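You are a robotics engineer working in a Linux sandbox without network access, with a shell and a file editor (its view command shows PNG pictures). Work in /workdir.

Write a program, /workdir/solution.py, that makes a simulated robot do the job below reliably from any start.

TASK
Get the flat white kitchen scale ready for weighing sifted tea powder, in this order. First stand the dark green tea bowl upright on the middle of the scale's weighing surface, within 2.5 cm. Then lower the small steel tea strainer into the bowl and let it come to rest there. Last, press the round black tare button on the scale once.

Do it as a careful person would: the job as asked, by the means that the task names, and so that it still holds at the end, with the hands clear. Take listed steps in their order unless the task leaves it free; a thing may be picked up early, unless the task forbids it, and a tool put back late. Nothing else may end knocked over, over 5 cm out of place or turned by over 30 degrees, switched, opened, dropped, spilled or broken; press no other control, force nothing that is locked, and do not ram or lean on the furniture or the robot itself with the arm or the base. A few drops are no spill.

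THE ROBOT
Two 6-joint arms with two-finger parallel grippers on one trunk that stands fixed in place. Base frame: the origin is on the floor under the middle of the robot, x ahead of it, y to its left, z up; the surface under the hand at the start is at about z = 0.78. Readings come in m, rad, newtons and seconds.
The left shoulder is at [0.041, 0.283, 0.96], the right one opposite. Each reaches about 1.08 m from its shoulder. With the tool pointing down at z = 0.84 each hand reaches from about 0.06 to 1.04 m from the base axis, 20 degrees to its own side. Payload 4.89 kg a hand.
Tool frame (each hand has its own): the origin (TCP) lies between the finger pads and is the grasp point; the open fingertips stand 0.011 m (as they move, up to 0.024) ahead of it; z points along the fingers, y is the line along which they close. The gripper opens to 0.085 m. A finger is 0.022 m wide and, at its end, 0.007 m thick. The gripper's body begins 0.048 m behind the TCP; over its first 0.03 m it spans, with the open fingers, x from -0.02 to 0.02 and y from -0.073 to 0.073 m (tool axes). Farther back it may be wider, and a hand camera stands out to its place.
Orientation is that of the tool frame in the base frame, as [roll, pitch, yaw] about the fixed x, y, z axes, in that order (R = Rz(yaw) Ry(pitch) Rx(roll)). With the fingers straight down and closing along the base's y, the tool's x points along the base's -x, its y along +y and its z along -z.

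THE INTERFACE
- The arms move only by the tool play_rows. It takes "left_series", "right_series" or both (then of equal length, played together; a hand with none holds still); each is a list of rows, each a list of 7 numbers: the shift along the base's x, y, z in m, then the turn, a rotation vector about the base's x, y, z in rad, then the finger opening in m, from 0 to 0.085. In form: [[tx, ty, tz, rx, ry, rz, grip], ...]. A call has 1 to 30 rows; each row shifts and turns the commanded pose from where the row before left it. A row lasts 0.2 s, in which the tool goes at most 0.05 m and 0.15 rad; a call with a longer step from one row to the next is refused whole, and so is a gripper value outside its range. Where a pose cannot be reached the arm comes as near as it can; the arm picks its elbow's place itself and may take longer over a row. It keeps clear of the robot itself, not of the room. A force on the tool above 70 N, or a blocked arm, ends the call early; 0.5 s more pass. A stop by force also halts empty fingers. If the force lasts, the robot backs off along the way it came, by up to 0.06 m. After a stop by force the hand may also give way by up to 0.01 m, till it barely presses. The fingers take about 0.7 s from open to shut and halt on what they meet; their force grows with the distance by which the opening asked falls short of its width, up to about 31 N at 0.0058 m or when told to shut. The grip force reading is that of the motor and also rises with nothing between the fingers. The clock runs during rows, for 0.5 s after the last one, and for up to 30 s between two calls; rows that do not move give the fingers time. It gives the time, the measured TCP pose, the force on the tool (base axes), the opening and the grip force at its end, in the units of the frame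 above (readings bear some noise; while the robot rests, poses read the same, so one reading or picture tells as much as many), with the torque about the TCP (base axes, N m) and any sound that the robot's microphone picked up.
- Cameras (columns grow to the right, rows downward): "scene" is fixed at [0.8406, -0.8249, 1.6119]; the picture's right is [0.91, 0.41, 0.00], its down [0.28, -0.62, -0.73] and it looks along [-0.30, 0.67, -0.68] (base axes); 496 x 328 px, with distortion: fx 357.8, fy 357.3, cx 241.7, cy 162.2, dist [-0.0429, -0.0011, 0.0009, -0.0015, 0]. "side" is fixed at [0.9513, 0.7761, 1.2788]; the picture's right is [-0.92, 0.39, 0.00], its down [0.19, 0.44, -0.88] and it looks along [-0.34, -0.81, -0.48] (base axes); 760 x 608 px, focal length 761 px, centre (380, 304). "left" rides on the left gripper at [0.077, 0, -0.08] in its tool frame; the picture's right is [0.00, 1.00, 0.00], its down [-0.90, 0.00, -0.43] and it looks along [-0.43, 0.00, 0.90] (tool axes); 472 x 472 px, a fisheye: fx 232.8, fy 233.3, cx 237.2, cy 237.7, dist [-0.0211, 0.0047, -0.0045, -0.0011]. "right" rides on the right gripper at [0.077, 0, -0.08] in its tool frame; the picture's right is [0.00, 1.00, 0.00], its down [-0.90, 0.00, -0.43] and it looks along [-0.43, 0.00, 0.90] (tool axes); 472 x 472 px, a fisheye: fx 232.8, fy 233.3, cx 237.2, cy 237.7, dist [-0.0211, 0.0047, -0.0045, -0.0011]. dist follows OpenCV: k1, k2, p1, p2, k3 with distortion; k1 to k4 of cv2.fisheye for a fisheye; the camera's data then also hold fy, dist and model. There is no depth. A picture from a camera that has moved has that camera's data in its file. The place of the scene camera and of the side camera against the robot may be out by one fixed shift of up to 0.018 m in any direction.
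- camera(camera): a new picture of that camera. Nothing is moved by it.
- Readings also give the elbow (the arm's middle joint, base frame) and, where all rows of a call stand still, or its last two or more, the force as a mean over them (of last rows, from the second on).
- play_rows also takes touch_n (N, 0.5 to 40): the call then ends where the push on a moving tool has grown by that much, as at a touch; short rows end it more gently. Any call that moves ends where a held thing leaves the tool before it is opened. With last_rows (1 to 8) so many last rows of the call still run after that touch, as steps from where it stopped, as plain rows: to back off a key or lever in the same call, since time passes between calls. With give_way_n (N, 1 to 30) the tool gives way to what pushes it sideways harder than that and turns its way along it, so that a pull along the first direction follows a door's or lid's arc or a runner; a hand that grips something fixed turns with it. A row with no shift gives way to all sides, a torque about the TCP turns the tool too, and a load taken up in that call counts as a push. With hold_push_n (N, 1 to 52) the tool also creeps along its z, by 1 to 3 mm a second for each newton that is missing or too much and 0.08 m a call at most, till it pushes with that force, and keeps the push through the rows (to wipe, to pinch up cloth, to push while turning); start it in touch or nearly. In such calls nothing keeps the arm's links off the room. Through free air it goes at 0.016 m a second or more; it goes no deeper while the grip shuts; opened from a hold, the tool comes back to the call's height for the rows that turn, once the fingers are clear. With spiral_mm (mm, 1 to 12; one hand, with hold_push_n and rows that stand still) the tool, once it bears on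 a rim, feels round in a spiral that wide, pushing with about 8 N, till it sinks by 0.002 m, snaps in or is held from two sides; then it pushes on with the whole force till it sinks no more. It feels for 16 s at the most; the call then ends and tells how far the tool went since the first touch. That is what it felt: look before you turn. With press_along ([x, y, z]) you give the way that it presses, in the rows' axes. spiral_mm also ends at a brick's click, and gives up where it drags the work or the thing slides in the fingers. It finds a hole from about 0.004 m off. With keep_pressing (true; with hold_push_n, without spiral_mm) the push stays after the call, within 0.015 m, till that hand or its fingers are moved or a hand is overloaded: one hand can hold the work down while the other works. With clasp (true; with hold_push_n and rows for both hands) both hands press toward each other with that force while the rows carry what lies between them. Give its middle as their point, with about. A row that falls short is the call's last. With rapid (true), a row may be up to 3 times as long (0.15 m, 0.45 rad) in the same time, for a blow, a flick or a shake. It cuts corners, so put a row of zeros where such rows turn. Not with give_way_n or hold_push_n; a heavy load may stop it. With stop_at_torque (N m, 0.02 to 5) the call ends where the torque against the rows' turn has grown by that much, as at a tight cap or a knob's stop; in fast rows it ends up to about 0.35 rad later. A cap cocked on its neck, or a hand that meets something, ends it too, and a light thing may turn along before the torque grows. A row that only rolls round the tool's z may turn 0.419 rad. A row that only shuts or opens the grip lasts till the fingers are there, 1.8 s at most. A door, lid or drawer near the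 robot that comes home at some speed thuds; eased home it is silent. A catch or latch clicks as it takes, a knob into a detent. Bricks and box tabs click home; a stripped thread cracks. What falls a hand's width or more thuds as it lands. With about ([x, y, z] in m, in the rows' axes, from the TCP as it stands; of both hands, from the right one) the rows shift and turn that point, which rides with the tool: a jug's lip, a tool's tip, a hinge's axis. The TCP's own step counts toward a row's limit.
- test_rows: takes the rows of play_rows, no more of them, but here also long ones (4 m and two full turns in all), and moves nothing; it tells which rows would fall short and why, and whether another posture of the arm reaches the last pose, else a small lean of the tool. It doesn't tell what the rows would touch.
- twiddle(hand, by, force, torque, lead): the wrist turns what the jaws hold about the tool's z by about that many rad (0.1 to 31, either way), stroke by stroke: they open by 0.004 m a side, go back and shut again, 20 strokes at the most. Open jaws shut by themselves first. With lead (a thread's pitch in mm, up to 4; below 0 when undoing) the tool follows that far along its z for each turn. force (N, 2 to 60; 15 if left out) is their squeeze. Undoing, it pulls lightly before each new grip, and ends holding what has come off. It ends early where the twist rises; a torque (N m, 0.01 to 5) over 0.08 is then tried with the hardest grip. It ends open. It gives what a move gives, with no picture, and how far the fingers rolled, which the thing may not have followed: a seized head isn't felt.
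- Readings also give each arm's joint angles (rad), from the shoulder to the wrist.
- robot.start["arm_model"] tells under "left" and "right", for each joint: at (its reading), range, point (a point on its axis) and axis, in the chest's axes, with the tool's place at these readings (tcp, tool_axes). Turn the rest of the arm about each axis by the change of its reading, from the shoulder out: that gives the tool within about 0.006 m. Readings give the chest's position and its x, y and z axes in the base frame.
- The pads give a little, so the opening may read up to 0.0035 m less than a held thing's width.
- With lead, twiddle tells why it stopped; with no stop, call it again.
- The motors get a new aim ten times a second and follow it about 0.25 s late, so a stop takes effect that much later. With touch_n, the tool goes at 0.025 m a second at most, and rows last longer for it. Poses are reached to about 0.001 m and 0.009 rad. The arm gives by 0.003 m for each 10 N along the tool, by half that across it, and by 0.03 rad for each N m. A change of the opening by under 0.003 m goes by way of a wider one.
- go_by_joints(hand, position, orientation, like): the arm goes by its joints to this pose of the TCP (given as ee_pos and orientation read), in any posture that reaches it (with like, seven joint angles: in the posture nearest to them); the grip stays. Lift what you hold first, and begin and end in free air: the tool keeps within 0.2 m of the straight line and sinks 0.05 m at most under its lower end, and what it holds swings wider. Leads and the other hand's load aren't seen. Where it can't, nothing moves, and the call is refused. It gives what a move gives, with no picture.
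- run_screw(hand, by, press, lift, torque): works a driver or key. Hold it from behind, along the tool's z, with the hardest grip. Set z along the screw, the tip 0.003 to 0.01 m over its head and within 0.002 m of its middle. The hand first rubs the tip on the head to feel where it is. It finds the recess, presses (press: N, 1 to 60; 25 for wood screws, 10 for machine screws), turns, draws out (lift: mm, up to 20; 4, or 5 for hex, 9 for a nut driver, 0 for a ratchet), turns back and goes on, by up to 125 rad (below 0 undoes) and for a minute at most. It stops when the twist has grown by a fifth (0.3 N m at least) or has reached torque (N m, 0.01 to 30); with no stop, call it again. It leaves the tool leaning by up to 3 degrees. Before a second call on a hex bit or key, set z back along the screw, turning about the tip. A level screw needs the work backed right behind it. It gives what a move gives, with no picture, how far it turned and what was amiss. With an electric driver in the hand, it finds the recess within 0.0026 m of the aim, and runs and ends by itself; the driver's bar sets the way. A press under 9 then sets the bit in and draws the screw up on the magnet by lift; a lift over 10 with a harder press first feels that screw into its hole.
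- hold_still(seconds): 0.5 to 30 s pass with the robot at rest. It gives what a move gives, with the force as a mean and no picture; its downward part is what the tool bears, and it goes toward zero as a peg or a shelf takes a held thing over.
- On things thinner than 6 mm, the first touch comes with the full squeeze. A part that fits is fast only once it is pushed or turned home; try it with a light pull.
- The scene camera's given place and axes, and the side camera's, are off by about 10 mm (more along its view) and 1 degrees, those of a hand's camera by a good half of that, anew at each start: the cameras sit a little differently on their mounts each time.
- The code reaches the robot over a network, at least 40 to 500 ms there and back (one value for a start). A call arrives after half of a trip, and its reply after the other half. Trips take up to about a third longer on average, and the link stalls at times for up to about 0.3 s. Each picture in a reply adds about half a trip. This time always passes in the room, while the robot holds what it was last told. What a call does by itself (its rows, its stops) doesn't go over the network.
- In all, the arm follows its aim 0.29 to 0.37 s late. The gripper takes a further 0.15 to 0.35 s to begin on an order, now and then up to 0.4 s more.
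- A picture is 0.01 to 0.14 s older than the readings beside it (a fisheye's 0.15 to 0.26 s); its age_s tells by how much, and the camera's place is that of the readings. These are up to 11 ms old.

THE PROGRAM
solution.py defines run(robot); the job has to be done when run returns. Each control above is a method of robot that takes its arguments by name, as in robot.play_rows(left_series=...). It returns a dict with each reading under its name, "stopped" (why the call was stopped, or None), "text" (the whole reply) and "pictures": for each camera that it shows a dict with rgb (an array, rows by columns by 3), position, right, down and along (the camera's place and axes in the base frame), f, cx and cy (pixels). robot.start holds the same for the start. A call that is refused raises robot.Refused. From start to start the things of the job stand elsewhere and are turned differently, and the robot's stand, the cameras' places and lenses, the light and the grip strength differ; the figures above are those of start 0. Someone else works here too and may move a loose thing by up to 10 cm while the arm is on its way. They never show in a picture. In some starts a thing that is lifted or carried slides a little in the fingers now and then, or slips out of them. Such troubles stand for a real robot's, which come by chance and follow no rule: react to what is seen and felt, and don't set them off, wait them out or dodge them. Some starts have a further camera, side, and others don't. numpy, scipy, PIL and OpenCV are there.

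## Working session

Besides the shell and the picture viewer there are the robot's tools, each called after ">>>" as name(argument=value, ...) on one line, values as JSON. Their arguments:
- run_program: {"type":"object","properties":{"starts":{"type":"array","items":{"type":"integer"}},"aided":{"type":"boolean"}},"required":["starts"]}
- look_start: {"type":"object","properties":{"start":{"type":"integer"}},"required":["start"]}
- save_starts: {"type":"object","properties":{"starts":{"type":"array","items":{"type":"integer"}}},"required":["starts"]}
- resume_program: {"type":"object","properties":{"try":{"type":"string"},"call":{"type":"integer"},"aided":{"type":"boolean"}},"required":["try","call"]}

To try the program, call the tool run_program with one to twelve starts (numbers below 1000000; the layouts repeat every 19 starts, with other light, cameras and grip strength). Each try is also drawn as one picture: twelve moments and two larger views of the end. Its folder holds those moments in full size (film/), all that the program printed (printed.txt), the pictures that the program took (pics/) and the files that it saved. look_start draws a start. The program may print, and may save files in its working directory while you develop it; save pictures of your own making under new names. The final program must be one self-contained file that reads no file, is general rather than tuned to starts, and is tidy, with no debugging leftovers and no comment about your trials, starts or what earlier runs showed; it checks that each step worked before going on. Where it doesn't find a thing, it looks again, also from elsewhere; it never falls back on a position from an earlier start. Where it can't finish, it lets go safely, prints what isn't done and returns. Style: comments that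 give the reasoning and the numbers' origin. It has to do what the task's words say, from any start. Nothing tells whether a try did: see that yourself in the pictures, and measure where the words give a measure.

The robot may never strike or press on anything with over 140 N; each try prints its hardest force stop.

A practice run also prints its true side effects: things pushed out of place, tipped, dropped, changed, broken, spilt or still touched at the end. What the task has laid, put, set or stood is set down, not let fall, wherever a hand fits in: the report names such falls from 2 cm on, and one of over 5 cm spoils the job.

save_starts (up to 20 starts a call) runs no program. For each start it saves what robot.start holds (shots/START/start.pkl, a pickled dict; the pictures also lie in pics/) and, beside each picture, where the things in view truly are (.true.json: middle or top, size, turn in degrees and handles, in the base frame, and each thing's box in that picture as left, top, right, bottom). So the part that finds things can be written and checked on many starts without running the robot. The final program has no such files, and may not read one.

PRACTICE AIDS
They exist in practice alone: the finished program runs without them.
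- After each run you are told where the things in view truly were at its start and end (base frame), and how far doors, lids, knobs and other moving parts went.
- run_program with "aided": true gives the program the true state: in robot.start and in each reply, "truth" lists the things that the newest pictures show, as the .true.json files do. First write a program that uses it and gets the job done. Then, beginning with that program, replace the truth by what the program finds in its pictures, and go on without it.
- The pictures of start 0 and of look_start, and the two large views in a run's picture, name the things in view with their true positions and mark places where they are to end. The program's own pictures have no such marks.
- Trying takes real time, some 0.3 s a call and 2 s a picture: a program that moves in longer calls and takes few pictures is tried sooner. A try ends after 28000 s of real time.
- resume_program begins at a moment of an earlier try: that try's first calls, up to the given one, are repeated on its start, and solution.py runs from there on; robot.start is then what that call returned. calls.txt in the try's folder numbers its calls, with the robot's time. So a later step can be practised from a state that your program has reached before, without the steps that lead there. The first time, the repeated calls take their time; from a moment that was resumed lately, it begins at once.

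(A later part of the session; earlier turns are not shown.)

```bash
cd /workdir && sed -n 840,1260p solution.py
```

```text
        self.scale = self.bowl = self.strainer = None  # as last seen or held
        self.stack = np.zeros(3)  # out of the way until it is seen
        self.bowl_view = None  # the latest look down on the bowl
        self.bowl_watch = None  # how the waiting left hand sees the bowl on the scale
        self.held_at = None  # the right hand's pose to which self.strainer belongs while it is held
        self.droop = 0.0  # how far the strainer has swivelled down since the fingers shut on it

    def search(self, name, arm, find, enough, last_place, nearer_z=None):
        """Look down on a thing: first where it was, then all over the arm's side of the table.

        A doubtful fit close to where it was is also looked at from the height nearer_z.
        """
        side = np.sign(arm.axis[1])
        posts = [(x, side * y) for x, y in product((0.42, 0.72), (0.08, 0.33, 0.58))]
        for post in [last_place, *sorted(posts, key=lambda post: apart(post, last_place))]:
            for _ in range(3):  # what shows only from the side is looked at from above as well
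                view = arm.look_down_on(post)
                fit = find(view)
                if fit.score < LIKELY or apart(fit.pose, post) < 0.12 or fit.pose.y * side < -0.1:
                    break
                post = fit.pose
            if nearer_z and LIKELY < fit.score < enough and apart(fit.pose, last_place) < 0.15:
                view = arm.look_down_on(fit.pose, nearer_z)
                fit = find(view)
            if fit.score > enough:
                return fit.pose, view
        raise Unfinished(f"the {name} was not found")

    def repeat(self, name, arm, is_in_place, put_in_place):
        """Look, and try again, until a thing has been set down and is seen to be in its place."""
        set_down = False  # what has only fallen into place is taken up again
        for _ in range(ATTEMPTS):
            try:
                if is_in_place() and set_down:
                    return
                set_down = False
                put_in_place()
                set_down = True
            except Setback as why:
                print(f"Trying the {name} again: {why}.")
                self.make_safe(arm)
        if not is_in_place():
            raise Unfinished(f"the {name} is not in place after {ATTEMPTS} attempts")

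    @staticmethod
    def make_safe(arm):
        for _ in range(2):  # the thing may yet slip out while it is being set down
            try:
                return arm.back_off()
            except (Setback, arm.robot.Refused) as why:
                print(f"While the {arm.side} hand backed off, {why}.")

    def update_scale(self, view):
        """Follow the scale, which is loose too. Tells whether it shows."""
        fit = fit_scale(view, self.scale)
        if fit.score < SURE + 0.15:  # moved along its length, it would still match on both flanks
            fit = max(fit, find_scale(view))
        if fit.score > SURE:
            self.scale = fit.pose
        return fit.score > SURE

    def update_bowl_and_scale(self, view):
        self.update_scale(view)
        score, bowl = find_bowl(view, self.scale)
        if score > SURE:
            self.bowl = bowl

    def bowl_offset(self):
        return apart(self.bowl, self.scale.place(PAN))

    def require_bowl_on_pan(self):
        if self.bowl_offset() > PAN_LIMIT:
            raise Unfinished("the bowl has left the middle of the scale")

    def survey(self):
        """Find the scale, choose where to look first for the rest, and make room for the left hand."""
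        score, self.scale = find_scale(self.right.first_view)
        if score < SURE:
            self.scale, _ = self.search("scale", self.right, find_scale, SURE, self.right.home)
        score, bowl = find_bowl(self.left.first_view, self.scale)
        self.bowl = bowl if score > SURE else Pose(self.scale.x + 0.1, self.left.axis[1], TABLE_Z)
        self.strainer = Pose(0.4, min(self.scale.y - 0.3, -0.33), TABLE_Z)  # amid the right arm's side
        score, strainer = find_strainer(self.right.look_down_on(self.strainer), self.scale)
        if score > LIKELY:
            self.strainer = strainer

    # Step 1: the bowl

    def stand_bowl(self):
        self.repeat("bowl", self.left, self.bowl_is_on_pan, self.move_bowl)
        # The left hand waits to the side, from where its camera can tell if the bowl is disturbed.
        self.bowl_watch = find_bowl(self.left.look_down_on(self.bowl.position + [0, 0.33, 0]), self.scale)

    def bowl_is_on_pan(self):
        self.bowl, self.bowl_view = self.search("bowl", self.left, partial(find_bowl, scale=self.scale),
                                                BOWL_FOUND, self.bowl)
        if beyond_scale(self.bowl, self.scale) > 0:
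            return False
        return self.update_scale(self.bowl_view) and self.bowl_offset() < PAN_AIM

    def move_bowl(self):
        arm = self.left
        stack = find_stack([self.left.first_view, self.right.first_view, self.bowl_view],
                           (self.bowl.position + self.scale.position) / 2)
        self.stack = self.stack if stack is None else stack
        for side, way in bowl_plans(self.bowl_view, self.bowl, self.scale, self.stack, arm):
            hover = rim_grip(self.bowl.position, way[0].yaw, side).shifted(0.08 * UP)
            if arm.can_reach(*arm.way_up(hover)[::-1], hover.shifted(-0.08 * UP), *way, *arm.way_up(way[-1])):
                break
        else:
            raise Unfinished("no free side of the bowl is in reach")
        arm.travel(hover)
        self.grip_bowl(hover.yaw, side)
        try:
            arm.move(arm.pose.shifted(0.015 * UP), way[0], step=Arm.CARRYING / 2)
            self.see_held_bowl(arm.look(), side)
            sag = max(0, way[0].z - self.bowl.z - 0.005)  # if it has slid down, the hand goes higher
            arm.move(*(tool.shifted(sag * UP) for tool in way), step=Arm.CARRYING)
            self.set_bowl_down(side)
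        finally:  # whether set down or lost, it is to be looked for under the hand
            self.bowl = self.bowl_under_hand(side)

    def grip_bowl(self, yaw, side):
        arm = self.left
        view = arm.look()
        standing = find_bowl(view, self.scale)
        tilted = fit_bowl(view, standing.pose, loose=True)  # it may have come down on something's edge
        score, bowl = tilted if tilted.score > standing.score + 0.2 else standing
        moved = apart(bowl, self.bowl) > MOVED
        if score > SURE:
            self.bowl = bowl
        if moved or score <= SURE:
            raise Setback("it is no longer where it was")
        to_wall = WALL_RADIUS * heading(yaw + side * np.pi / 2)
        grip = rim_grip(bowl.place(to_wall) - to_wall, yaw, side)
        grip = grip._replace(z=max(grip.z, TABLE_Z + TIPS_SHUT + 0.012))  # on the low side of a tilted bowl
        arm.grip = 0.05  # 22 mm of play on each side, and the inner finger clears the curved bottom
        arm.move(grip._replace(z=max(grip.z, bowl.z) + TIPS_SHUT + 0.012))
        self.confirm_bowl()
        if arm.move(grip, step=Arm.FEELING, touch_n=3):
            raise Setback("a finger met something on the way down")
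        self.confirm_bowl()
        arm.grasp()

    def confirm_bowl(self):
        score, bowl = fit_bowl(self.left.look(), self.bowl)
        if score < SURE or apart(bowl, self.bowl) > MOVED:
            raise Setback("it is no longer where it was")

    def bowl_under_hand(self, side):
        tool = self.left.pose
        return Pose(*(tool.position - rim_grip(np.zeros(3), tool.yaw, side).position))

    def see_held_bowl(self, view, side):
        self.bowl = self.bowl_under_hand(side)
        score, bowl = fit_held(partial(bowl_score, view), self.bowl, self.left.pose, BOWL_PLAY)
        if score > SURE:
            self.bowl = bowl

    def set_bowl_down(self, side):
        """Bowl and scale show in one picture here, so the camera's error largely cancels."""
        arm = self.left
        view = arm.look()
        if not self.update_scale(view):
            raise Setback("the scale does not show under it")
        self.see_held_bowl(view, side)
        middle = self.bowl.place(-BOWL_HEIGHT / 2 * UP)  # a tilted bowl rocks upright about here
        arm.move(arm.pose.shifted(at_height(self.scale.place(PAN) - middle, 0)), step=Arm.CARRYING)
        arm.lower_until_borne(arm.pose.z - (SCALE_Z + BOWL_HEIGHT))
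        arm.release()

    def bowl_was_disturbed(self):
        if self.bowl_watch.score < LIKELY:
            return False
        return apart(find_bowl(self.left.look(), self.scale).pose, self.bowl_watch.pose) > PAN_LIMIT - PAN_AIM

    # Step 2: the strainer

    def seat_strainer(self):
        self.repeat("strainer", self.right, self.strainer_is_seated, self.move_strainer)

    def strainer_is_seated(self):
        find = partial(find_strainer, scale=self.scale)
        score = 0
        if beyond_scale(self.strainer, self.scale) < 0:
            # Against the bowl and the white scale the thin wires show only from nearby.
            yaw = self.right.pose.yaw
            self.right.grip = OPEN
            self.right.move(Pose(*(self.bowl.position - HANDLE_GRIP * heading(yaw) + 0.09 * UP), yaw))
            view = self.right.look()
            score, strainer = find(view)
        if score < STRAINER_FOUND:
            strainer, view = self.search("strainer", self.right, find, STRAINER_FOUND, self.strainer, CLEAR_Z + 0.03)
        self.strainer = strainer
        if beyond_scale(self.strainer, self.scale) > 0:
            return False
        self.update_bowl_and_scale(view)
        return self.ring_is_within_rim()

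    def ring_is_within_rim(self):
        return apart(self.strainer, self.bowl) < WALL_RADIUS - RING_RADIUS

    def move_strainer(self):
        # A clear plastic glove that hardly shows lies alongside the scale, and fingers that shut close
        # to the table would catch it. A strainer that has come down there, or a finger's reach short
        # of there, is first fetched by its neck and laid on the bare table.
        handle = self.strainer.place([-HANDLE_GRIP, 0, 0])
        alongside = (handle - self.scale.position) @ heading(self.lengthwise()) > -SCALE_HALF[0] - 0.06
        if alongside and beyond_scale(self.strainer, self.scale) > 0:
            self.carry_strainer(NECK_GRIP, self.take_strainer_to_corner, TABLE_Z + LYING_HEIGHT)
        self.carry_strainer(HANDLE_GRIP, self.take_strainer_to_bowl, SCALE_Z + SEATED_HEIGHT)

    def carry_strainer(self, hold, take_there, ring_z):
        """Pick it up at hold from the ring's middle, take it away, and set it down with the ring near ring_z."""
        arm = self.right
        self.grip_strainer(hold)
        self.held_at, self.droop = arm.pose, 0.0
        try:
            arm.move(arm.pose.shifted(STRAINER_LIFT * UP), step=Arm.CARRYING / 2)
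            self.require_firm_hold()
            take_there()
            arm.lower_until_borne(self.strainer.z - ring_z)
        finally:
            self.follow_hand()
        arm.release()

    def hover_over_handle(self, hold):
        """Follow the strainer until it is seen to lie where the hand aims. Returns the grip."""
        arm = self.right
        for _ in range(4):
            for grip in handle_grips(self.strainer, hold, arm):
                hover = drawn_back(grip, 0.08)
                if arm.can_reach(*arm.way_up(hover)[::-1], hover, drawn_back(grip, -0.01)):  # 10 mm to spare
                    break
            else:
                raise Unfinished("the strainer's handle is out of reach")
            arm.travel(hover)
            view = arm.look()
            score, strainer = fit_strainer(view, [find_strainer(view, self.scale).pose, self.strainer])
            if score < LIKELY:
                break
            aimed, self.strainer = self.strainer, strainer
            turned = nearest_turn(strainer.yaw - aimed.yaw, 0)
            if apart(strainer, aimed) < MOVED and abs(turned) < MOVED / HANDLE_END:
                return handle_grip(strainer, hold, grip.yaw + turned, grip.slope, grip.roll)
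            if score < STRAINER_FOUND:
                self.strainer = aimed
                break
        raise Setback("it is no longer where it was")

    def grip_strainer(self, hold):
        arm = self.right
        grip = self.hover_over_handle(hold)
        arm.grip = 0.04  # 11 mm of play on each side of the handle
        arm.move(drawn_back(grip, 0.045))  # the tips are still over the basket's highest point
        score, strainer = fit_strainer(arm.look(), [self.strainer])
        if score < LIKELY or apart(strainer, self.strainer) > MOVED / 2:
            raise Setback("it is no longer where it was")
        if arm.move(grip, step=Arm.FEELING, touch_n=3):
            if arm.pose.z > grip.z + 0.007:
                raise Setback("a finger met something on the way down")
            arm.move(arm.pose.shifted(0.002 * UP))  # off the table, as the tips advance when they shut
        arm.grasp()

    def follow_hand(self):
        self.strainer, self.held_at = self.strainer.carried(self.held_at, self.right.pose), self.right.pose

    def see_held_strainer(self):
        """Measure how the strainer sits in the fingers, where it can slide and swivel. Returns the view."""
        view = self.right.look()
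        self.follow_hand()
        score, strainer = fit_held(partial(held_strainer_score, view), self.strainer, self.held_at, STRAINER_PLAY)
        if score < LIKELY:
            raise Setback("it does not sit properly in the fingers")
        self.droop += self.strainer.slope - strainer.slope
        self.strainer = strainer
        return view

    def require_firm_hold(self):
        """Checked where a strainer that has slid can still be laid down safely, to be gripped anew."""
        self.see_held_strainer()
        if self.droop > np.radians(12):  # the fit is good to 5 degrees
            raise Setback("it has slid down")

    def tool_for_ring(self, place, yaw):
        """The tool's pose that holds the ring over the rim's height at a place, sloped as it will lie."""
        tool = self.right.pose
        # It is held 4 degrees steeper than it will lie, so that the basket lands first: a handle
        # pressed on the rim would lever it up. Past 34 degrees the camera would dip to the rim.
        slope = max(SEATED_SLOPE - np.radians(4), self.strainer.slope - tool.slope - np.radians(34))
        wanted = Pose(*at_height(place, self.bowl.z + RING_OVER_RIM), yaw, slope, 0)
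        return tool.carried(self.strainer._replace(yaw=nearest_turn(self.strainer.yaw, tool.yaw)), wanted)

    def lengthwise(self):
        """The heading of the scale's long axis, away from the robot."""
        return nearest_turn(2 * self.scale.yaw, 0) / 2

    def tool_beside_bowl(self, yaw):
        """The ring comes in over the scale's flank, 6 cm from the button, which it must not hit if it slips."""
        entry = heading(self.lengthwise() + np.radians(60))
        return self.tool_for_ring(self.bowl.position - 2 * BOWL_RADIUS * entry, yaw)

    def take_strainer_to_corner(self):
        """Low over the table, to a hand's width short of the scale's near right corner."""
        arm, lengthwise = self.right, self.lengthwise()
        corner = self.scale._replace(yaw=lengthwise).place([*(-SCALE_HALF - [0.09, 0.05]), 0])
        raised = arm.pose.shifted(max(0, TABLE_Z + LYING_HEIGHT + STRAINER_LIFT - self.strainer.z) * UP)
        for yaw in lengthwise + np.radians([45, 55, 70, 90]):  # the handle trails as far as the wrist allows
            x, y, _ = corner - HANDLE_GRIP * heading(yaw)
            at_corner = raised._replace(x=x, y=y, yaw=yaw)
            if arm.can_reach(*(tool._replace(yaw=yaw - 0.1) for tool in (at_corner, self.tool_beside_bowl(yaw)))):
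                break
        arm.move(raised, at_corner, step=Arm.CARRYING)

    def take_strainer_beside_bowl(self):
        self.take_strainer_to_corner()
        if self.bowl_was_disturbed():
            print("The bowl has been moved; it is put back first.")
            self.stand_bowl()
        self.require_firm_hold()
        self.right.move(self.tool_beside_bowl(self.right.pose.yaw), step=Arm.CARRYING)
        self.see_held_strainer()

    def raise_strainer_over_rim(self):
        rise = self.bowl.z + RING_OVER_RIM - self.strainer.z
        self.right.move(self.right.pose.shifted(rise * UP), step=Arm.CARRYING)

    def take_strainer_to_bowl(self):
        if beyond_scale(self.strainer, self.scale) > 0:
            self.take_strainer_beside_bowl()
        elif not self.ring_is_within_rim():
            self.raise_strainer_over_rim()
        if not self.hang_strainer_in_bowl():  # it draws back, which lets the left hand see to the bowl
            self.raise_strainer_over_rim()
            self.take_strainer_beside_bowl()
            self.hang_strainer_in_bowl()

    def hang_strainer_in_bowl(self):
        """Hold the basket amid the bowl's mouth, with the handle across the scale's right flank and so
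        clear of the button. Tells whether the bowl shows around it."""
        yaw = self.lengthwise() + np.pi / 2
        for _ in range(3):  # until it is seen to hang there
            over = self.tool_for_ring(self.bowl, yaw)
            # Once past the rim it dips to 28 mm over its seat, so that it cannot fall far.
            dipped = over.shifted(-BASKET_DEPTH * UP)
            way = [dipped] if self.ring_is_within_rim() else [over, dipped]
            self.right.move(*way, step=Arm.CARRYING)
            view = self.see_held_strainer()
            if apart(self.strainer, self.bowl) < 0.003:
                break
        score, bowl = fit_bowl(view, self.bowl)
        return score > SURE and apart(bowl, self.bowl) < PAN_AIM

    # Step 3: the button

    def press_tare(self):
        self.require_bowl_on_pan()
        # A further, firmer press follows only if there was no click and the weight still shows.
        for force in (6, 10, 15):
            self.look_at_button()
            clicked = self.push_button(force)
            zero = display_shows_zero(self.look_at_button(), self.scale)
            if clicked and not zero:
                print("The tare button clicked, but the display is not seen to show zero.")
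            if clicked or zero:
                return
        raise Unfinished("the tare button does not respond")

    def look_at_button(self):
        """From 0.1 m over the button, with the camera on the side away from the bowl."""
        arm = self.right
        arm.grip = OPEN
        for _ in range(ATTEMPTS):
            button = self.scale.place(BUTTON)
            arm.travel(Pose(*(button + 0.1 * UP), nearest_turn(self.scale.yaw + np.pi, np.pi)))
            view = arm.look()
            score, scale = climb(lambda poses: button_score(view, poses), [self.scale], [0.003, 0.003, 0, 0, 0, 0])
            if score > SURE + 0.2:  # a plain edge would give half
                self.scale = scale
                return view
            self.scale, _ = self.search("scale", arm, find_scale, SURE, self.scale)
        raise Unfinished("the tare button was not found")

    def push_button(self, force):
        """One stroke with shut fingers, 1 mm a row, that backs off in the same call."""
        arm = self.right
        arm.set_grip(SHUT)
        start = Pose(*(self.scale.place(BUTTON) + (TIPS_SHUT + 0.012) * UP), arm.pose.yaw)
        arm.move(start, step=Arm.CARRYING)
        depths = [*np.linspace(0, 0.022, 23), 0.012, 0.002]
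        reply = arm.play([start.shifted(-depth * UP) for depth in depths], touch_n=force, last_rows=2)
        return "click" in str(reply.get("heard"))

    def stand_clear(self):
        """Raise the hand, and see from there that the bowl has stayed where it was put."""
        self.right.rise_to(TRAVEL_Z)
        self.update_bowl_and_scale(self.right.look())
        self.require_bowl_on_pan()


def run(robot):
    job = Job(robot)
    to_do = {"stand the bowl on the scale": job.stand_bowl,
             "rest the strainer in the bowl": job.seat_strainer,
             "press the tare button": job.press_tare,
             "leave everything in place with the hands clear": job.stand_clear}
    try:
        job.survey()
        for name, step in list(to_do.items()):
            step()
            del to_do[name]
    except (Unfinished, Setback, robot.Refused) as why:
        for arm in (job.left, job.right):
            job.make_safe(arm)
        print(f"Stopped, because {why}. Not done: {', '.join(to_do)}.")
    else:
        print(f"Done: the bowl stands {1000 * job.bowl_offset():.0f} mm from the middle of the scale, "
              "the strainer rests in it, and tare is pressed.")
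```

>>> run_program(starts=[600,601,602,603,604,605,606,607,608,609,610,611])

```text
start 600: the program ran to its end; ended at 189 s after 111 calls; force stops 0; side effects: none; picture: runs/024_start600/film.png
truly, at the start (base frame, m): tea bowl middle [0.865, 0.402, 0.81], turned 90.0 degrees; kitchen scale pan top [0.698, -0.03, 0.798], turned -90.0 degrees; tea strainer middle [0.297, -0.356, 0.803], turned -2.0 degrees; kitchen scale tare button middle [0.594, -0.085, 0.799], slid to -0.0 (shut 0.0, open 0.002); plastic cup middle [0.632, 0.279, 0.926], turned -90.0 degrees; plastic cup middle [0.632, 0.279, 0.921], turned -90.0 degrees; plastic cup middle [0.632, 0.279, 0.916], turned -90.0 degrees; plastic cup middle [0.632, 0.279, 0.911], turned -90.0 degrees; plastic cup middle [0.632, 0.279, 0.906], turned -90.0 degrees; plastic cup middle [0.632, 0.279, 0.901], turned -90.0 degrees; plastic cup middle [0.632, 0.279, 0.896], turned -90.0 degrees; plastic cup middle [0.632, 0.279, 0.891], turned -90.0 degrees; plastic cup middle [0.632, 0.279, 0.886], turned -90.0 degrees; plastic cup middle [0.632, 0.279, 0.881], turned -90.0 degrees; plastic cup middle [0.632, 0.279, 0.876], turned -90.0 degrees; plastic cup middle [0.632, 0.279, 0.872], turned -90.0 degrees
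truly, at the end (base frame, m): tea bowl middle [0.7, -0.028, 0.828], turned 80.0 degrees; kitchen scale pan top [0.698, -0.03, 0.798], turned -90.0 degrees; tea strainer middle [0.702, -0.069, 0.855], turned 89.0 degrees; kitchen scale tare button middle [0.594, -0.085, 0.799], slid to -0.0 (shut 0.0, open 0.002); plastic cup middle [0.632, 0.279, 0.926], turned -90.0 degrees; plastic cup middle [0.632, 0.279, 0.921], turned -90.0 degrees; plastic cup middle [0.632, 0.279, 0.916], turned -90.0 degrees; plastic cup middle [0.632, 0.279, 0.911], turned -90.0 degrees; plastic cup middle [0.632, 0.279, 0.906], turned -90.0 degrees; plastic cup middle [0.632, 0.279, 0.901], turned -90.0 degrees; plastic cup middle [0.632, 0.279, 0.896], turned -90.0 degrees; plastic cup middle [0.632, 0.279, 0.891], turned -90.0 degrees; plastic cup middle [0.632, 0.279, 0.886], turned -90.0 degrees; plastic cup middle [0.632, 0.279, 0.881], turned -90.0 degrees; plastic cup middle [0.632, 0.279, 0.876], turned -90.0 degrees; plastic cup middle [0.632, 0.279, 0.872], turned -90.0 degrees
truly, parts that move: kitchen scale tare button slides from 0 (shut) to 2 (open) mm: -0 at the start, -0 to -0 on the way, -0 at the end
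Trying the bowl again: it slipped out of the fingers.
Trying the bowl again: it is no longer where it was.
Trying the strainer again: it slipped out of the fingers.
Done: the bowl stands 4 mm from the middle of the scale, the strainer rests in it, and tare is pressed.

start 601: the program ran to its end; ended at 122 s after 65 calls; force stops 0; side effects: none; picture: runs/024_start601/film.png
truly, at the start (base frame, m): tea bowl middle [0.868, 0.341, 0.81], turned -153.0 degrees; kitchen scale pan top [0.698, -0.03, 0.798], turned -90.0 degrees; tea strainer middle [0.308, -0.195, 0.804], turned -177.0 degrees; kitchen scale tare button middle [0.594, -0.085, 0.799], slid to -0.0 (shut 0.0, open 0.002); plastic cup middle [0.632, 0.279, 0.926], turned -90.0 degrees; plastic cup middle [0.632, 0.279, 0.921], turned -90.0 degrees; plastic cup middle [0.632, 0.279, 0.916], turned -90.0 degrees; plastic cup middle [0.632, 0.279, 0.911], turned -90.0 degrees; plastic cup middle [0.632, 0.279, 0.906], turned -90.0 degrees; plastic cup middle [0.632, 0.279, 0.901], turned -90.0 degrees; plastic cup middle [0.632, 0.279, 0.896], turned -90.0 degrees; plastic cup middle [0.632, 0.279, 0.891], turned -90.0 degrees; plastic cup middle [0.632, 0.279, 0.886], turned -90.0 degrees; plastic cup middle [0.632, 0.279, 0.881], turned -90.0 degrees; plastic cup middle [0.632, 0.279, 0.876], turned -90.0 degrees; plastic cup middle [0.632, 0.279, 0.872], turned -90.0 degrees
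truly, at the end (base frame, m): tea bowl middle [0.699, -0.033, 0.828], turned -167.0 degrees; kitchen scale pan top [0.698, -0.03, 0.798], turned -90.0 degrees; tea strainer middle [0.698, -0.075, 0.855], turned 89.0 degrees; kitchen scale tare button middle [0.594, -0.085, 0.799], slid to -0.0 (shut 0.0, open 0.002); plastic cup middle [0.632, 0.279, 0.926], turned -90.0 degrees; plastic cup middle [0.632, 0.279, 0.921], turned -90.0 degrees; plastic cup middle [0.632, 0.279, 0.916], turned -90.0 degrees; plastic cup middle [0.632, 0.279, 0.911], turned -90.0 degrees; plastic cup middle [0.632, 0.279, 0.906], turned -90.0 degrees; plastic cup middle [0.632, 0.279, 0.901], turned -90.0 degrees; plastic cup middle [0.632, 0.279, 0.896], turned -90.0 degrees; plastic cup middle [0.632, 0.279, 0.891], turned -90.0 degrees; plastic cup middle [0.632, 0.279, 0.886], turned -90.0 degrees; plastic cup middle [0.632, 0.279, 0.881], turned -90.0 degrees; plastic cup middle [0.632, 0.279, 0.876], turned -90.0 degrees; plastic cup middle [0.632, 0.279, 0.872], turned -90.0 degrees
truly, parts that move: kitchen scale tare button slides from 0 (shut) to 2 (open) mm: -0 at the start, -0 to -0 on the way, -0 at the end
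Done: the bowl stands 2 mm from the middle of the scale, the strainer rests in it, and tare is pressed.

start 602: the program ran to its end; ended at 120 s after 76 calls; force stops 0; side effects: none; picture: runs/024_start602/film.png
truly, at the start (base frame, m): tea bowl middle [0.876, 0.269, 0.81], turned 79.0 degrees; kitchen scale pan top [0.698, -0.08, 0.798], turned -90.0 degrees; tea strainer middle [0.291, -0.449, 0.804], turned -111.0 degrees; kitchen scale tare button middle [0.594, -0.135, 0.799], slid to -0.0 (shut 0.0, open 0.002); plastic cup middle [0.632, 0.229, 0.926], turned -90.0 degrees; plastic cup middle [0.632, 0.229, 0.921], turned -90.0 degrees; plastic cup middle [0.632, 0.229, 0.916], turned -90.0 degrees; plastic cup middle [0.632, 0.229, 0.911], turned -90.0 degrees; plastic cup middle [0.632, 0.229, 0.906], turned -90.0 degrees; plastic cup middle [0.632, 0.229, 0.901], turned -90.0 degrees; plastic cup middle [0.632, 0.229, 0.896], turned -90.0 degrees; plastic cup middle [0.632, 0.229, 0.891], turned -90.0 degrees; plastic cup middle [0.632, 0.229, 0.886], turned -90.0 degrees; plastic cup middle [0.632, 0.229, 0.881], turned -90.0 degrees; plastic cup middle [0.632, 0.229, 0.876], turned -90.0 degrees; plastic cup middle [0.632, 0.229, 0.872], turned -90.0 degrees
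truly, at the end (base frame, m): tea bowl middle [0.698, -0.085, 0.828], turned 52.0 degrees; kitchen scale pan top [0.698, -0.08, 0.798], turned -90.0 degrees; tea strainer middle [0.701, -0.131, 0.856], turned 89.0 degrees; kitchen scale tare button middle [0.594, -0.135, 0.799], slid to -0.0 (shut 0.0, open 0.002); plastic cup middle [0.632, 0.229, 0.926], turned -90.0 degrees; plastic cup middle [0.632, 0.229, 0.921], turned -90.0 degrees; plastic cup middle [0.632, 0.229, 0.916], turned -90.0 degrees; plastic cup middle [0.632, 0.229, 0.911], turned -90.0 degrees; plastic cup middle [0.632, 0.229, 0.906], turned -90.0 degrees; plastic cup middle [0.632, 0.229, 0.901], turned -90.0 degrees; plastic cup middle [0.632, 0.229, 0.896], turned -90.0 degrees; plastic cup middle [0.632, 0.229, 0.891], turned -90.0 degrees; plastic cup middle [0.632, 0.229, 0.886], turned -90.0 degrees; plastic cup middle [0.632, 0.229, 0.881], turned -90.0 degrees; plastic cup middle [0.632, 0.229, 0.876], turned -90.0 degrees; plastic cup middle [0.632, 0.229, 0.872], turned -90.0 degrees
truly, parts that move: kitchen scale tare button slides from 0 (shut) to 2 (open) mm: -0 at the start, -0 to -0 on the way, -0 at the end
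Trying the bowl again: it is no longer where it was.
Done: the bowl stands 3 mm from the middle of the scale, the strainer rests in it, and tare is pressed.

start 603: the program ran to its end; ended at 112 s after 71 calls; force stops 0; side effects: none; picture: runs/024_start603/film.png
truly, at the start (base frame, m): tea bowl middle [0.831, 0.238, 0.81], turned -22.0 degrees; kitchen scale pan top [0.698, -0.13, 0.798], turned -90.0 degrees; tea strainer middle [0.423, -0.227, 0.804], turned -176.0 degrees; kitchen scale tare button middle [0.594, -0.185, 0.799], slid to -0.0 (shut 0.0, open 0.002); plastic cup middle [0.632, 0.179, 0.926], turned -90.0 degrees; plastic cup middle [0.632, 0.179, 0.921], turned -90.0 degrees; plastic cup middle [0.632, 0.179, 0.916], turned -90.0 degrees; plastic cup middle [0.632, 0.179, 0.911], turned -90.0 degrees; plastic cup middle [0.632, 0.179, 0.906], turned -90.0 degrees; plastic cup middle [0.632, 0.179, 0.901], turned -90.0 degrees; plastic cup middle [0.632, 0.179, 0.896], turned -90.0 degrees; plastic cup middle [0.632, 0.179, 0.891], turned -90.0 degrees; plastic cup middle [0.632, 0.179, 0.886], turned -90.0 degrees; plastic cup middle [0.632, 0.179, 0.881], turned -90.0 degrees; plastic cup middle [0.632, 0.179, 0.876], turned -90.0 degrees; plastic cup middle [0.632, 0.179, 0.872], turned -90.0 degrees
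truly, at the end (base frame, m): tea bowl middle [0.695, -0.126, 0.828], turned 58.0 degrees; kitchen scale pan top [0.698, -0.13, 0.798], turned -90.0 degrees; tea strainer middle [0.697, -0.177, 0.857], turned 88.0 degrees; kitchen scale tare button middle [0.594, -0.185, 0.799], slid to -0.0 (shut 0.0, open 0.002); plastic cup middle [0.632, 0.179, 0.926], turned -90.0 degrees; plastic cup middle [0.632, 0.179, 0.921], turned -90.0 degrees; plastic cup middle [0.632, 0.179, 0.916], turned -90.0 degrees; plastic cup middle [0.632, 0.179, 0.911], turned -90.0 degrees; plastic cup middle [0.632, 0.179, 0.906], turned -90.0 degrees; plastic cup middle [0.632, 0.179, 0.901], turned -90.0 degrees; plastic cup middle [0.632, 0.179, 0.896], turned -90.0 degrees; plastic cup middle [0.632, 0.179, 0.891], turned -90.0 degrees; plastic cup middle [0.632, 0.179, 0.886], turned -90.0 degrees; plastic cup middle [0.632, 0.179, 0.881], turned -90.0 degrees; plastic cup middle [0.632, 0.179, 0.876], turned -90.0 degrees; plastic cup middle [0.632, 0.179, 0.872], turned -90.0 degrees
truly, parts that move: kitchen scale tare button slides from 0 (shut) to 2 (open) mm: -0 at the start, -0 to -0 on the way, -0 at the end
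Done: the bowl stands 5 mm from the middle of the scale, the strainer rests in it, and tare is pressed.

start 604: the program ran to its end; ended at 111 s after 69 calls; force stops 0; side effects: none; picture: runs/024_start604/film.png
truly, at the start (base frame, m): tea bowl middle [0.911, 0.324, 0.81], turned -96.0 degrees; kitchen scale pan top [0.748, -0.03, 0.798], turned -90.0 degrees; tea strainer middle [0.372, -0.418, 0.804], turned -145.0 degrees; kitchen scale tare button middle [0.644, -0.085, 0.799], slid to -0.0 (shut 0.0, open 0.002); plastic cup middle [0.682, 0.279, 0.926], turned -90.0 degrees; plastic cup middle [0.682, 0.279, 0.921], turned -90.0 degrees; plastic cup middle [0.682, 0.279, 0.916], turned -90.0 degrees; plastic cup middle [0.682, 0.279, 0.911], turned -90.0 degrees; plastic cup middle [0.682, 0.279, 0.906], turned -90.0 degrees; plastic cup middle [0.682, 0.279, 0.901], turned -90.0 degrees; plastic cup middle [0.682, 0.279, 0.896], turned -90.0 degrees; plastic cup middle [0.682, 0.279, 0.891], turned -90.0 degrees; plastic cup middle [0.682, 0.279, 0.886], turned -90.0 degrees; plastic cup middle [0.682, 0.279, 0.881], turned -90.0 degrees; plastic cup middle [0.682, 0.279, 0.876], turned -90.0 degrees; plastic cup middle [0.682, 0.279, 0.872], turned -90.0 degrees
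truly, at the end (base frame, m): tea bowl middle [0.751, -0.033, 0.828], turned -97.0 degrees; kitchen scale pan top [0.748, -0.03, 0.798], turned -90.0 degrees; tea strainer middle [0.75, -0.076, 0.855], turned 90.0 degrees; kitchen scale tare button middle [0.644, -0.085, 0.799], slid to -0.0 (shut 0.0, open 0.002); plastic cup middle [0.682, 0.279, 0.926], turned -90.0 degrees; plastic cup middle [0.682, 0.279, 0.921], turned -90.0 degrees; plastic cup middle [0.682, 0.279, 0.916], turned -90.0 degrees; plastic cup middle [0.682, 0.279, 0.911], turned -90.0 degrees; plastic cup middle [0.682, 0.279, 0.906], turned -90.0 degrees; plastic cup middle [0.682, 0.279, 0.901], turned -90.0 degrees; plastic cup middle [0.682, 0.279, 0.896], turned -90.0 degrees; plastic cup middle [0.682, 0.279, 0.891], turned -90.0 degrees; plastic cup middle [0.682, 0.279, 0.886], turned -90.0 degrees; plastic cup middle [0.682, 0.279, 0.881], turned -90.0 degrees; plastic cup middle [0.682, 0.279, 0.876], turned -90.0 degrees; plastic cup middle [0.682, 0.279, 0.872], turned -90.0 degrees
truly, parts that move: kitchen scale tare button slides from 0 (shut) to 2 (open) mm: -0 at the start, -0 to -0 on the way, -0 at the end
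Done: the bowl stands 5 mm from the middle of the scale, the strainer rests in it, and tare is pressed.

start 605: the program ran to its end; ended at 111 s after 67 calls; force stops 0; side effects: none; picture: runs/024_start605/film.png
truly, at the start (base frame, m): tea bowl middle [0.851, 0.303, 0.81], turned -67.0 degrees; kitchen scale pan top [0.698, -0.08, 0.798], turned -90.0 degrees; tea strainer middle [0.422, -0.362, 0.804], turned 44.0 degrees; kitchen scale tare button middle [0.594, -0.135, 0.799], slid to -0.0 (shut 0.0, open 0.002); plastic cup middle [0.632, 0.229, 0.926], turned -90.0 degrees; plastic cup middle [0.632, 0.229, 0.921], turned -90.0 degrees; plastic cup middle [0.632, 0.229, 0.916], turned -90.0 degrees; plastic cup middle [0.632, 0.229, 0.911], turned -90.0 degrees; plastic cup middle [0.632, 0.229, 0.906], turned -90.0 degrees; plastic cup middle [0.632, 0.229, 0.901], turned -90.0 degrees; plastic cup middle [0.632, 0.229, 0.896], turned -90.0 degrees; plastic cup middle [0.632, 0.229, 0.891], turned -90.0 degrees; plastic cup middle [0.632, 0.229, 0.886], turned -90.0 degrees; plastic cup middle [0.632, 0.229, 0.881], turned -90.0 degrees; plastic cup middle [0.632, 0.229, 0.876], turned -90.0 degrees; plastic cup middle [0.632, 0.229, 0.872], turned -90.0 degrees
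truly, at the end (base frame, m): tea bowl middle [0.701, -0.081, 0.828], turned -83.0 degrees; kitchen scale pan top [0.698, -0.08, 0.798], turned -90.0 degrees; tea strainer middle [0.701, -0.127, 0.856], turned 88.0 degrees; kitchen scale tare button middle [0.594, -0.135, 0.799], slid to -0.0 (shut 0.0, open 0.002); plastic cup middle [0.632, 0.229, 0.926], turned -90.0 degrees; plastic cup middle [0.632, 0.229, 0.921], turned -90.0 degrees; plastic cup middle [0.632, 0.229, 0.916], turned -90.0 degrees; plastic cup middle [0.632, 0.229, 0.911], turned -90.0 degrees; plastic cup middle [0.632, 0.229, 0.906], turned -90.0 degrees; plastic cup middle [0.632, 0.229, 0.901], turned -90.0 degrees; plastic cup middle [0.632, 0.229, 0.896], turned -90.0 degrees; plastic cup middle [0.632, 0.229, 0.891], turned -90.0 degrees; plastic cup middle [0.632, 0.229, 0.886], turned -90.0 degrees; plastic cup middle [0.632, 0.229, 0.881], turned -90.0 degrees; plastic cup middle [0.632, 0.229, 0.876], turned -90.0 degrees; plastic cup middle [0.632, 0.229, 0.872], turned -90.0 degrees
truly, parts that move: kitchen scale tare button slides from 0 (shut) to 2 (open) mm: -0 at the start, -0 to -0 on the way, -0 at the end
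Done: the bowl stands 3 mm from the middle of the scale, the strainer rests in it, and tare is pressed.

start 606: the program ran to its end; ended at 130 s after 70 calls; force stops 0; side effects: none; picture: runs/024_start606/film.png
truly, at the start (base frame, m): tea bowl middle [0.901, 0.372, 0.81], turned 178.0 degrees; kitchen scale pan top [0.698, -0.03, 0.798], turned -90.0 degrees; tea strainer middle [0.319, -0.361, 0.804], turned 169.0 degrees; kitchen scale tare button middle [0.594, -0.085, 0.799], slid to -0.0 (shut 0.0, open 0.002); plastic cup middle [0.632, 0.279, 0.926], turned -90.0 degrees; plastic cup middle [0.632, 0.279, 0.921], turned -90.0 degrees; plastic cup middle [0.632, 0.279, 0.916], turned -90.0 degrees; plastic cup middle [0.632, 0.279, 0.911], turned -90.0 degrees; plastic cup middle [0.632, 0.279, 0.906], turned -90.0 degrees; plastic cup middle [0.632, 0.279, 0.901], turned -90.0 degrees; plastic cup middle [0.632, 0.279, 0.896], turned -90.0 degrees; plastic cup middle [0.632, 0.279, 0.891], turned -90.0 degrees; plastic cup middle [0.632, 0.279, 0.886], turned -90.0 degrees; plastic cup middle [0.632, 0.279, 0.881], turned -90.0 degrees; plastic cup middle [0.632, 0.279, 0.876], turned -90.0 degrees; plastic cup middle [0.632, 0.279, 0.872], turned -90.0 degrees
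truly, at the end (base frame, m): tea bowl middle [0.701, -0.036, 0.828], turned 177.0 degrees; kitchen scale pan top [0.698, -0.03, 0.798], turned -90.0 degrees; tea strainer middle [0.704, -0.079, 0.855], turned 89.0 degrees; kitchen scale tare button middle [0.594, -0.085, 0.799], slid to -0.0 (shut 0.0, open 0.002); plastic cup middle [0.632, 0.279, 0.926], turned -90.0 degrees; plastic cup middle [0.632, 0.279, 0.921], turned -90.0 degrees; plastic cup middle [0.632, 0.279, 0.916], turned -90.0 degrees; plastic cup middle [0.632, 0.279, 0.911], turned -90.0 degrees; plastic cup middle [0.632, 0.279, 0.906], turned -90.0 degrees; plastic cup middle [0.632, 0.279, 0.901], turned -90.0 degrees; plastic cup middle [0.632, 0.279, 0.896], turned -90.0 degrees; plastic cup middle [0.632, 0.279, 0.891], turned -90.0 degrees; plastic cup middle [0.632, 0.279, 0.886], turned -90.0 degrees; plastic cup middle [0.632, 0.279, 0.881], turned -90.0 degrees; plastic cup middle [0.632, 0.279, 0.876], turned -90.0 degrees; plastic cup middle [0.632, 0.279, 0.872], turned -90.0 degrees
truly, parts that move: kitchen scale tare button slides from 0 (shut) to 2 (open) mm: -0 at the start, -0 to -0 on the way, -0 at the end
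Done: the bowl stands 6 mm from the middle of the scale, the strainer rests in it, and tare is pressed.

start 607: the program ran to its end; ended at 146 s after 86 calls; force stops 0; side effects: none; picture: runs/024_start607/film.png
truly, at the start (base frame, m): tea bowl middle [0.841, 0.378, 0.81], turned 41.0 degrees; kitchen scale pan top [0.698, 0.02, 0.798], turned -90.0 degrees; tea strainer middle [0.315, -0.309, 0.804], turned 29.0 degrees; kitchen scale tare button middle [0.594, -0.035, 0.799], slid to -0.0 (shut 0.0, open 0.002); plastic cup middle [0.632, 0.329, 0.926], turned -90.0 degrees; plastic cup middle [0.632, 0.329, 0.921], turned -90.0 degrees; plastic cup middle [0.632, 0.329, 0.916], turned -90.0 degrees; plastic cup middle [0.632, 0.329, 0.911], turned -90.0 degrees; plastic cup middle [0.632, 0.329, 0.906], turned -90.0 degrees; plastic cup middle [0.632, 0.329, 0.901], turned -90.0 degrees; plastic cup middle [0.632, 0.329, 0.896], turned -90.0 degrees; plastic cup middle [0.632, 0.329, 0.891], turned -90.0 degrees; plastic cup middle [0.632, 0.329, 0.886], turned -90.0 degrees; plastic cup middle [0.632, 0.329, 0.881], turned -90.0 degrees; plastic cup middle [0.632, 0.329, 0.876], turned -90.0 degrees; plastic cup middle [0.632, 0.329, 0.872], turned -90.0 degrees
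truly, at the end (base frame, m): tea bowl middle [0.7, 0.018, 0.828], turned 24.0 degrees; kitchen scale pan top [0.698, 0.02, 0.798], turned -90.0 degrees; tea strainer middle [0.703, -0.024, 0.855], turned 88.0 degrees; kitchen scale tare button middle [0.594, -0.035, 0.799], slid to -0.0 (shut 0.0, open 0.002); plastic cup middle [0.632, 0.329, 0.926], turned -90.0 degrees; plastic cup middle [0.632, 0.329, 0.921], turned -90.0 degrees; plastic cup middle [0.632, 0.329, 0.916], turned -90.0 degrees; plastic cup middle [0.632, 0.329, 0.911], turned -90.0 degrees; plastic cup middle [0.632, 0.329, 0.906], turned -90.0 degrees; plastic cup middle [0.632, 0.329, 0.901], turned -90.0 degrees; plastic cup middle [0.632, 0.329, 0.896], turned -90.0 degrees; plastic cup middle [0.632, 0.329, 0.891], turned -90.0 degrees; plastic cup middle [0.632, 0.329, 0.886], turned -90.0 degrees; plastic cup middle [0.632, 0.329, 0.881], turned -90.0 degrees; plastic cup middle [0.632, 0.329, 0.876], turned -90.0 degrees; plastic cup middle [0.632, 0.329, 0.872], turned -90.0 degrees
truly, parts that move: kitchen scale tare button slides from 0 (shut) to 2 (open) mm: -0 at the start, -0 to -0 on the way, -0 at the end
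Trying the strainer again: it has slid down.
Done: the bowl stands 3 mm from the middle of the scale, the strainer rests in it, and tare is pressed.

start 608: the program ran to its end; ended at 120 s after 68 calls; force stops 0; side effects: none; picture: runs/024_start608/film.png
truly, at the start (base frame, m): tea bowl middle [0.857, 0.331, 0.81], turned -13.0 degrees; kitchen scale pan top [0.698, -0.08, 0.798], turned -90.0 degrees; tea strainer middle [0.287, -0.505, 0.804], turned 75.0 degrees; kitchen scale tare button middle [0.594, -0.135, 0.799], slid to -0.0 (shut 0.0, open 0.002); plastic cup middle [0.632, 0.229, 0.926], turned -90.0 degrees; plastic cup middle [0.632, 0.229, 0.921], turned -90.0 degrees; plastic cup middle [0.632, 0.229, 0.916], turned -90.0 degrees; plastic cup middle [0.632, 0.229, 0.911], turned -90.0 degrees; plastic cup middle [0.632, 0.229, 0.906], turned -90.0 degrees; plastic cup middle [0.632, 0.229, 0.901], turned -90.0 degrees; plastic cup middle [0.632, 0.229, 0.896], turned -90.0 degrees; plastic cup middle [0.632, 0.229, 0.891], turned -90.0 degrees; plastic glove middle [0.659, -0.332, 0.782], its own corners [[0.552, -0.272, 0.78], [0.54, -0.415, 0.78], [0.676, -0.455, 0.796], [0.764, -0.267, 0.79]], 100% lying open; plastic cup middle [0.632, 0.229, 0.886], turned -90.0 degrees; plastic glove middle [0.666, -0.341, 0.78], its own corners [[0.538, -0.29, 0.78], [0.554, -0.435, 0.78], [0.698, -0.47, 0.781], [0.812, -0.296, 0.78]], 100% lying open; plastic cup middle [0.632, 0.229, 0.881], turned -90.0 degrees
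truly, at the end (base frame, m): tea bowl middle [0.696, -0.078, 0.828], turned -33.0 degrees; kitchen scale pan top [0.698, -0.08, 0.798], turned -90.0 degrees; tea strainer middle [0.695, -0.124, 0.855], turned 90.0 degrees; kitchen scale tare button middle [0.594, -0.135, 0.799], slid to -0.0 (shut 0.0, open 0.002); plastic cup middle [0.632, 0.229, 0.926], turned -90.0 degrees; plastic cup middle [0.632, 0.229, 0.921], turned -90.0 degrees; plastic cup middle [0.632, 0.229, 0.916], turned -90.0 degrees; plastic cup middle [0.632, 0.229, 0.911], turned -90.0 degrees; plastic cup middle [0.632, 0.229, 0.906], turned -90.0 degrees; plastic cup middle [0.632, 0.229, 0.901], turned -90.0 degrees; plastic cup middle [0.632, 0.229, 0.896], turned -90.0 degrees; plastic cup middle [0.632, 0.229, 0.891], turned -90.0 degrees; plastic cup middle [0.632, 0.229, 0.886], turned -90.0 degrees; plastic cup middle [0.632, 0.229, 0.881], turned -90.0 degrees; plastic cup middle [0.632, 0.229, 0.876], turned -90.0 degrees; plastic cup middle [0.632, 0.229, 0.872], turned -90.0 degrees
truly, parts that move: kitchen scale tare button slides from 0 (shut) to 2 (open) mm: -0 at the start, -0 to -0 on the way, -0 at the end
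Done: the bowl stands 1 mm from the middle of the scale, the strainer rests in it, and tare is pressed.

start 609: the program ran to its end; ended at 159 s after 81 calls; force stops 0; side effects: none; picture: runs/024_start609/film.png
truly, at the start (base frame, m): tea bowl middle [0.9, 0.39, 0.81], turned 102.0 degrees; kitchen scale pan top [0.748, -0.03, 0.798], turned -90.0 degrees; tea strainer middle [0.49, -0.37, 0.804], turned -145.0 degrees; kitchen scale tare button middle [0.644, -0.085, 0.799], slid to -0.0 (shut 0.0, open 0.002); plastic cup middle [0.682, 0.279, 0.926], turned -90.0 degrees; plastic cup middle [0.682, 0.279, 0.921], turned -90.0 degrees; plastic cup middle [0.682, 0.279, 0.916], turned -90.0 degrees; plastic cup middle [0.682, 0.279, 0.911], turned -90.0 degrees; plastic cup middle [0.682, 0.279, 0.906], turned -90.0 degrees; plastic cup middle [0.682, 0.279, 0.901], turned -90.0 degrees; plastic cup middle [0.682, 0.279, 0.896], turned -90.0 degrees; plastic cup middle [0.682, 0.279, 0.891], turned -90.0 degrees; plastic cup middle [0.682, 0.279, 0.886], turned -90.0 degrees; plastic cup middle [0.682, 0.279, 0.881], turned -90.0 degrees; plastic cup middle [0.682, 0.279, 0.876], turned -90.0 degrees; plastic cup middle [0.682, 0.279, 0.872], turned -90.0 degrees
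truly, at the end (base frame, m): tea bowl middle [0.754, -0.036, 0.828], turned 78.0 degrees; kitchen scale pan top [0.748, -0.03, 0.798], turned -90.0 degrees; tea strainer middle [0.754, -0.081, 0.856], turned 92.0 degrees; kitchen scale tare button middle [0.644, -0.085, 0.799], slid to -0.0 (shut 0.0, open 0.002); plastic cup middle [0.682, 0.279, 0.926], turned -90.0 degrees; plastic cup middle [0.682, 0.279, 0.921], turned -90.0 degrees; plastic cup middle [0.682, 0.279, 0.916], turned -90.0 degrees; plastic cup middle [0.682, 0.279, 0.911], turned -90.0 degrees; plastic cup middle [0.682, 0.279, 0.906], turned -90.0 degrees; plastic cup middle [0.682, 0.279, 0.901], turned -90.0 degrees; plastic cup middle [0.682, 0.279, 0.896], turned -90.0 degrees; plastic cup middle [0.682, 0.279, 0.891], turned -90.0 degrees; plastic cup middle [0.682, 0.279, 0.886], turned -90.0 degrees; plastic cup middle [0.682, 0.279, 0.881], turned -90.0 degrees; plastic cup middle [0.682, 0.279, 0.876], turned -90.0 degrees; plastic cup middle [0.682, 0.279, 0.872], turned -90.0 degrees
truly, parts that move: kitchen scale tare button slides from 0 (shut) to 2 (open) mm: -0 at the start, -0 to -0 on the way, -0 at the end
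Trying the strainer again: it slipped out of the fingers.
Done: the bowl stands 8 mm from the middle of the scale, the strainer rests in it, and tare is pressed.

start 610: the program ran to its end; ended at 120 s after 73 calls; force stops 0; side effects: none; picture: runs/024_start610/film.png
truly, at the start (base frame, m): tea bowl middle [0.926, 0.455, 0.81], turned -178.0 degrees; kitchen scale pan top [0.748, 0.02, 0.798], turned -90.0 degrees; tea strainer middle [0.378, -0.185, 0.804], turned 102.0 degrees; kitchen scale tare button middle [0.644, -0.035, 0.799], slid to -0.0 (shut 0.0, open 0.002); plastic cup middle [0.682, 0.329, 0.926], turned -90.0 degrees; kitchen scale middle [0.73, 0.02, 0.789], turned -90.0 degrees; plastic cup middle [0.682, 0.329, 0.921], turned -90.0 degrees; plastic cup middle [0.682, 0.329, 0.916], turned -90.0 degrees; plastic cup middle [0.682, 0.329, 0.911], turned -90.0 degrees; plastic cup middle [0.682, 0.329, 0.906], turned -90.0 degrees; plastic cup middle [0.682, 0.329, 0.901], turned -90.0 degrees; plastic cup middle [0.682, 0.329, 0.896], turned -90.0 degrees; plastic cup middle [0.682, 0.329, 0.891], turned -90.0 degrees; plastic cup middle [0.682, 0.329, 0.886], turned -90.0 degrees; plastic cup middle [0.682, 0.329, 0.881], turned -90.0 degrees; plastic cup middle [0.682, 0.329, 0.876], turned -90.0 degrees
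truly, at the end (base frame, m): tea bowl middle [0.749, 0.017, 0.828], turned 167.0 degrees; kitchen scale pan top [0.748, 0.02, 0.798], turned -90.0 degrees; tea strainer middle [0.75, -0.029, 0.856], turned 89.0 degrees; kitchen scale tare button middle [0.644, -0.035, 0.799], slid to -0.0 (shut 0.0, open 0.002); plastic cup middle [0.682, 0.329, 0.926], turned -90.0 degrees; plastic cup middle [0.682, 0.329, 0.921], turned -90.0 degrees; plastic cup middle [0.682, 0.329, 0.916], turned -90.0 degrees; plastic cup middle [0.682, 0.329, 0.911], turned -90.0 degrees; plastic cup middle [0.682, 0.329, 0.906], turned -90.0 degrees; plastic cup middle [0.682, 0.329, 0.901], turned -90.0 degrees; plastic cup middle [0.682, 0.329, 0.896], turned -90.0 degrees; plastic cup middle [0.682, 0.329, 0.891], turned -90.0 degrees; plastic cup middle [0.682, 0.329, 0.886], turned -90.0 degrees; plastic cup middle [0.682, 0.329, 0.881], turned -90.0 degrees; plastic cup middle [0.682, 0.329, 0.876], turned -90.0 degrees; plastic cup middle [0.682, 0.329, 0.872], turned -90.0 degrees
truly, parts that move: kitchen scale tare button slides from 0 (shut) to 2 (open) mm: -0 at the start, -0 to -0 on the way, -0 at the end
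Trying the bowl again: it is no longer where it was.
Done: the bowl stands 3 mm from the middle of the scale, the strainer rests in it, and tare is pressed.

start 611: the program ran to its end; ended at 124 s after 65 calls; force stops 0; side effects: none; picture: runs/024_start611/film.png
truly, at the start (base frame, m): tea bowl middle [0.813, 0.313, 0.81], turned 122.0 degrees; kitchen scale pan top [0.698, -0.08, 0.798], turned -90.0 degrees; tea strainer middle [0.343, -0.317, 0.804], turned -112.0 degrees; kitchen scale tare button middle [0.594, -0.135, 0.799], slid to -0.0 (shut 0.0, open 0.002); plastic cup middle [0.632, 0.229, 0.926], turned -90.0 degrees; plastic cup middle [0.632, 0.229, 0.921], turned -90.0 degrees; plastic cup middle [0.632, 0.229, 0.916], turned -90.0 degrees; plastic cup middle [0.632, 0.229, 0.911], turned -90.0 degrees; plastic cup middle [0.632, 0.229, 0.906], turned -90.0 degrees; plastic cup middle [0.632, 0.229, 0.901], turned -90.0 degrees; plastic cup middle [0.632, 0.229, 0.896], turned -90.0 degrees; plastic cup middle [0.632, 0.229, 0.891], turned -90.0 degrees; plastic cup middle [0.632, 0.229, 0.886], turned -90.0 degrees; plastic cup middle [0.632, 0.229, 0.881], turned -90.0 degrees; plastic cup middle [0.632, 0.229, 0.876], turned -90.0 degrees; plastic cup middle [0.632, 0.229, 0.872], turned -90.0 degrees
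truly, at the end (base frame, m): tea bowl middle [0.698, -0.082, 0.828], turned 90.0 degrees; kitchen scale pan top [0.698, -0.08, 0.798], turned -90.0 degrees; tea strainer middle [0.703, -0.128, 0.856], turned 89.0 degrees; kitchen scale tare button middle [0.594, -0.135, 0.799], slid to -0.0 (shut 0.0, open 0.002); plastic cup middle [0.632, 0.229, 0.926], turned -90.0 degrees; plastic cup middle [0.632, 0.229, 0.921], turned -90.0 degrees; plastic cup middle [0.632, 0.229, 0.916], turned -90.0 degrees; plastic cup middle [0.632, 0.229, 0.911], turned -90.0 degrees; plastic cup middle [0.632, 0.229, 0.906], turned -90.0 degrees; plastic cup middle [0.632, 0.229, 0.901], turned -90.0 degrees; plastic cup middle [0.632, 0.229, 0.896], turned -90.0 degrees; plastic cup middle [0.632, 0.229, 0.891], turned -90.0 degrees; plastic cup middle [0.632, 0.229, 0.886], turned -90.0 degrees; plastic cup middle [0.632, 0.229, 0.881], turned -90.0 degrees; plastic cup middle [0.632, 0.229, 0.876], turned -90.0 degrees; plastic cup middle [0.632, 0.229, 0.872], turned -90.0 degrees
truly, parts that move: kitchen scale tare button slides from 0 (shut) to 2 (open) mm: -0 at the start, -0 to -0 on the way, -0 at the end
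Done: the bowl stands 2 mm from the middle of the scale, the strainer rests in it, and tare is pressed.
```

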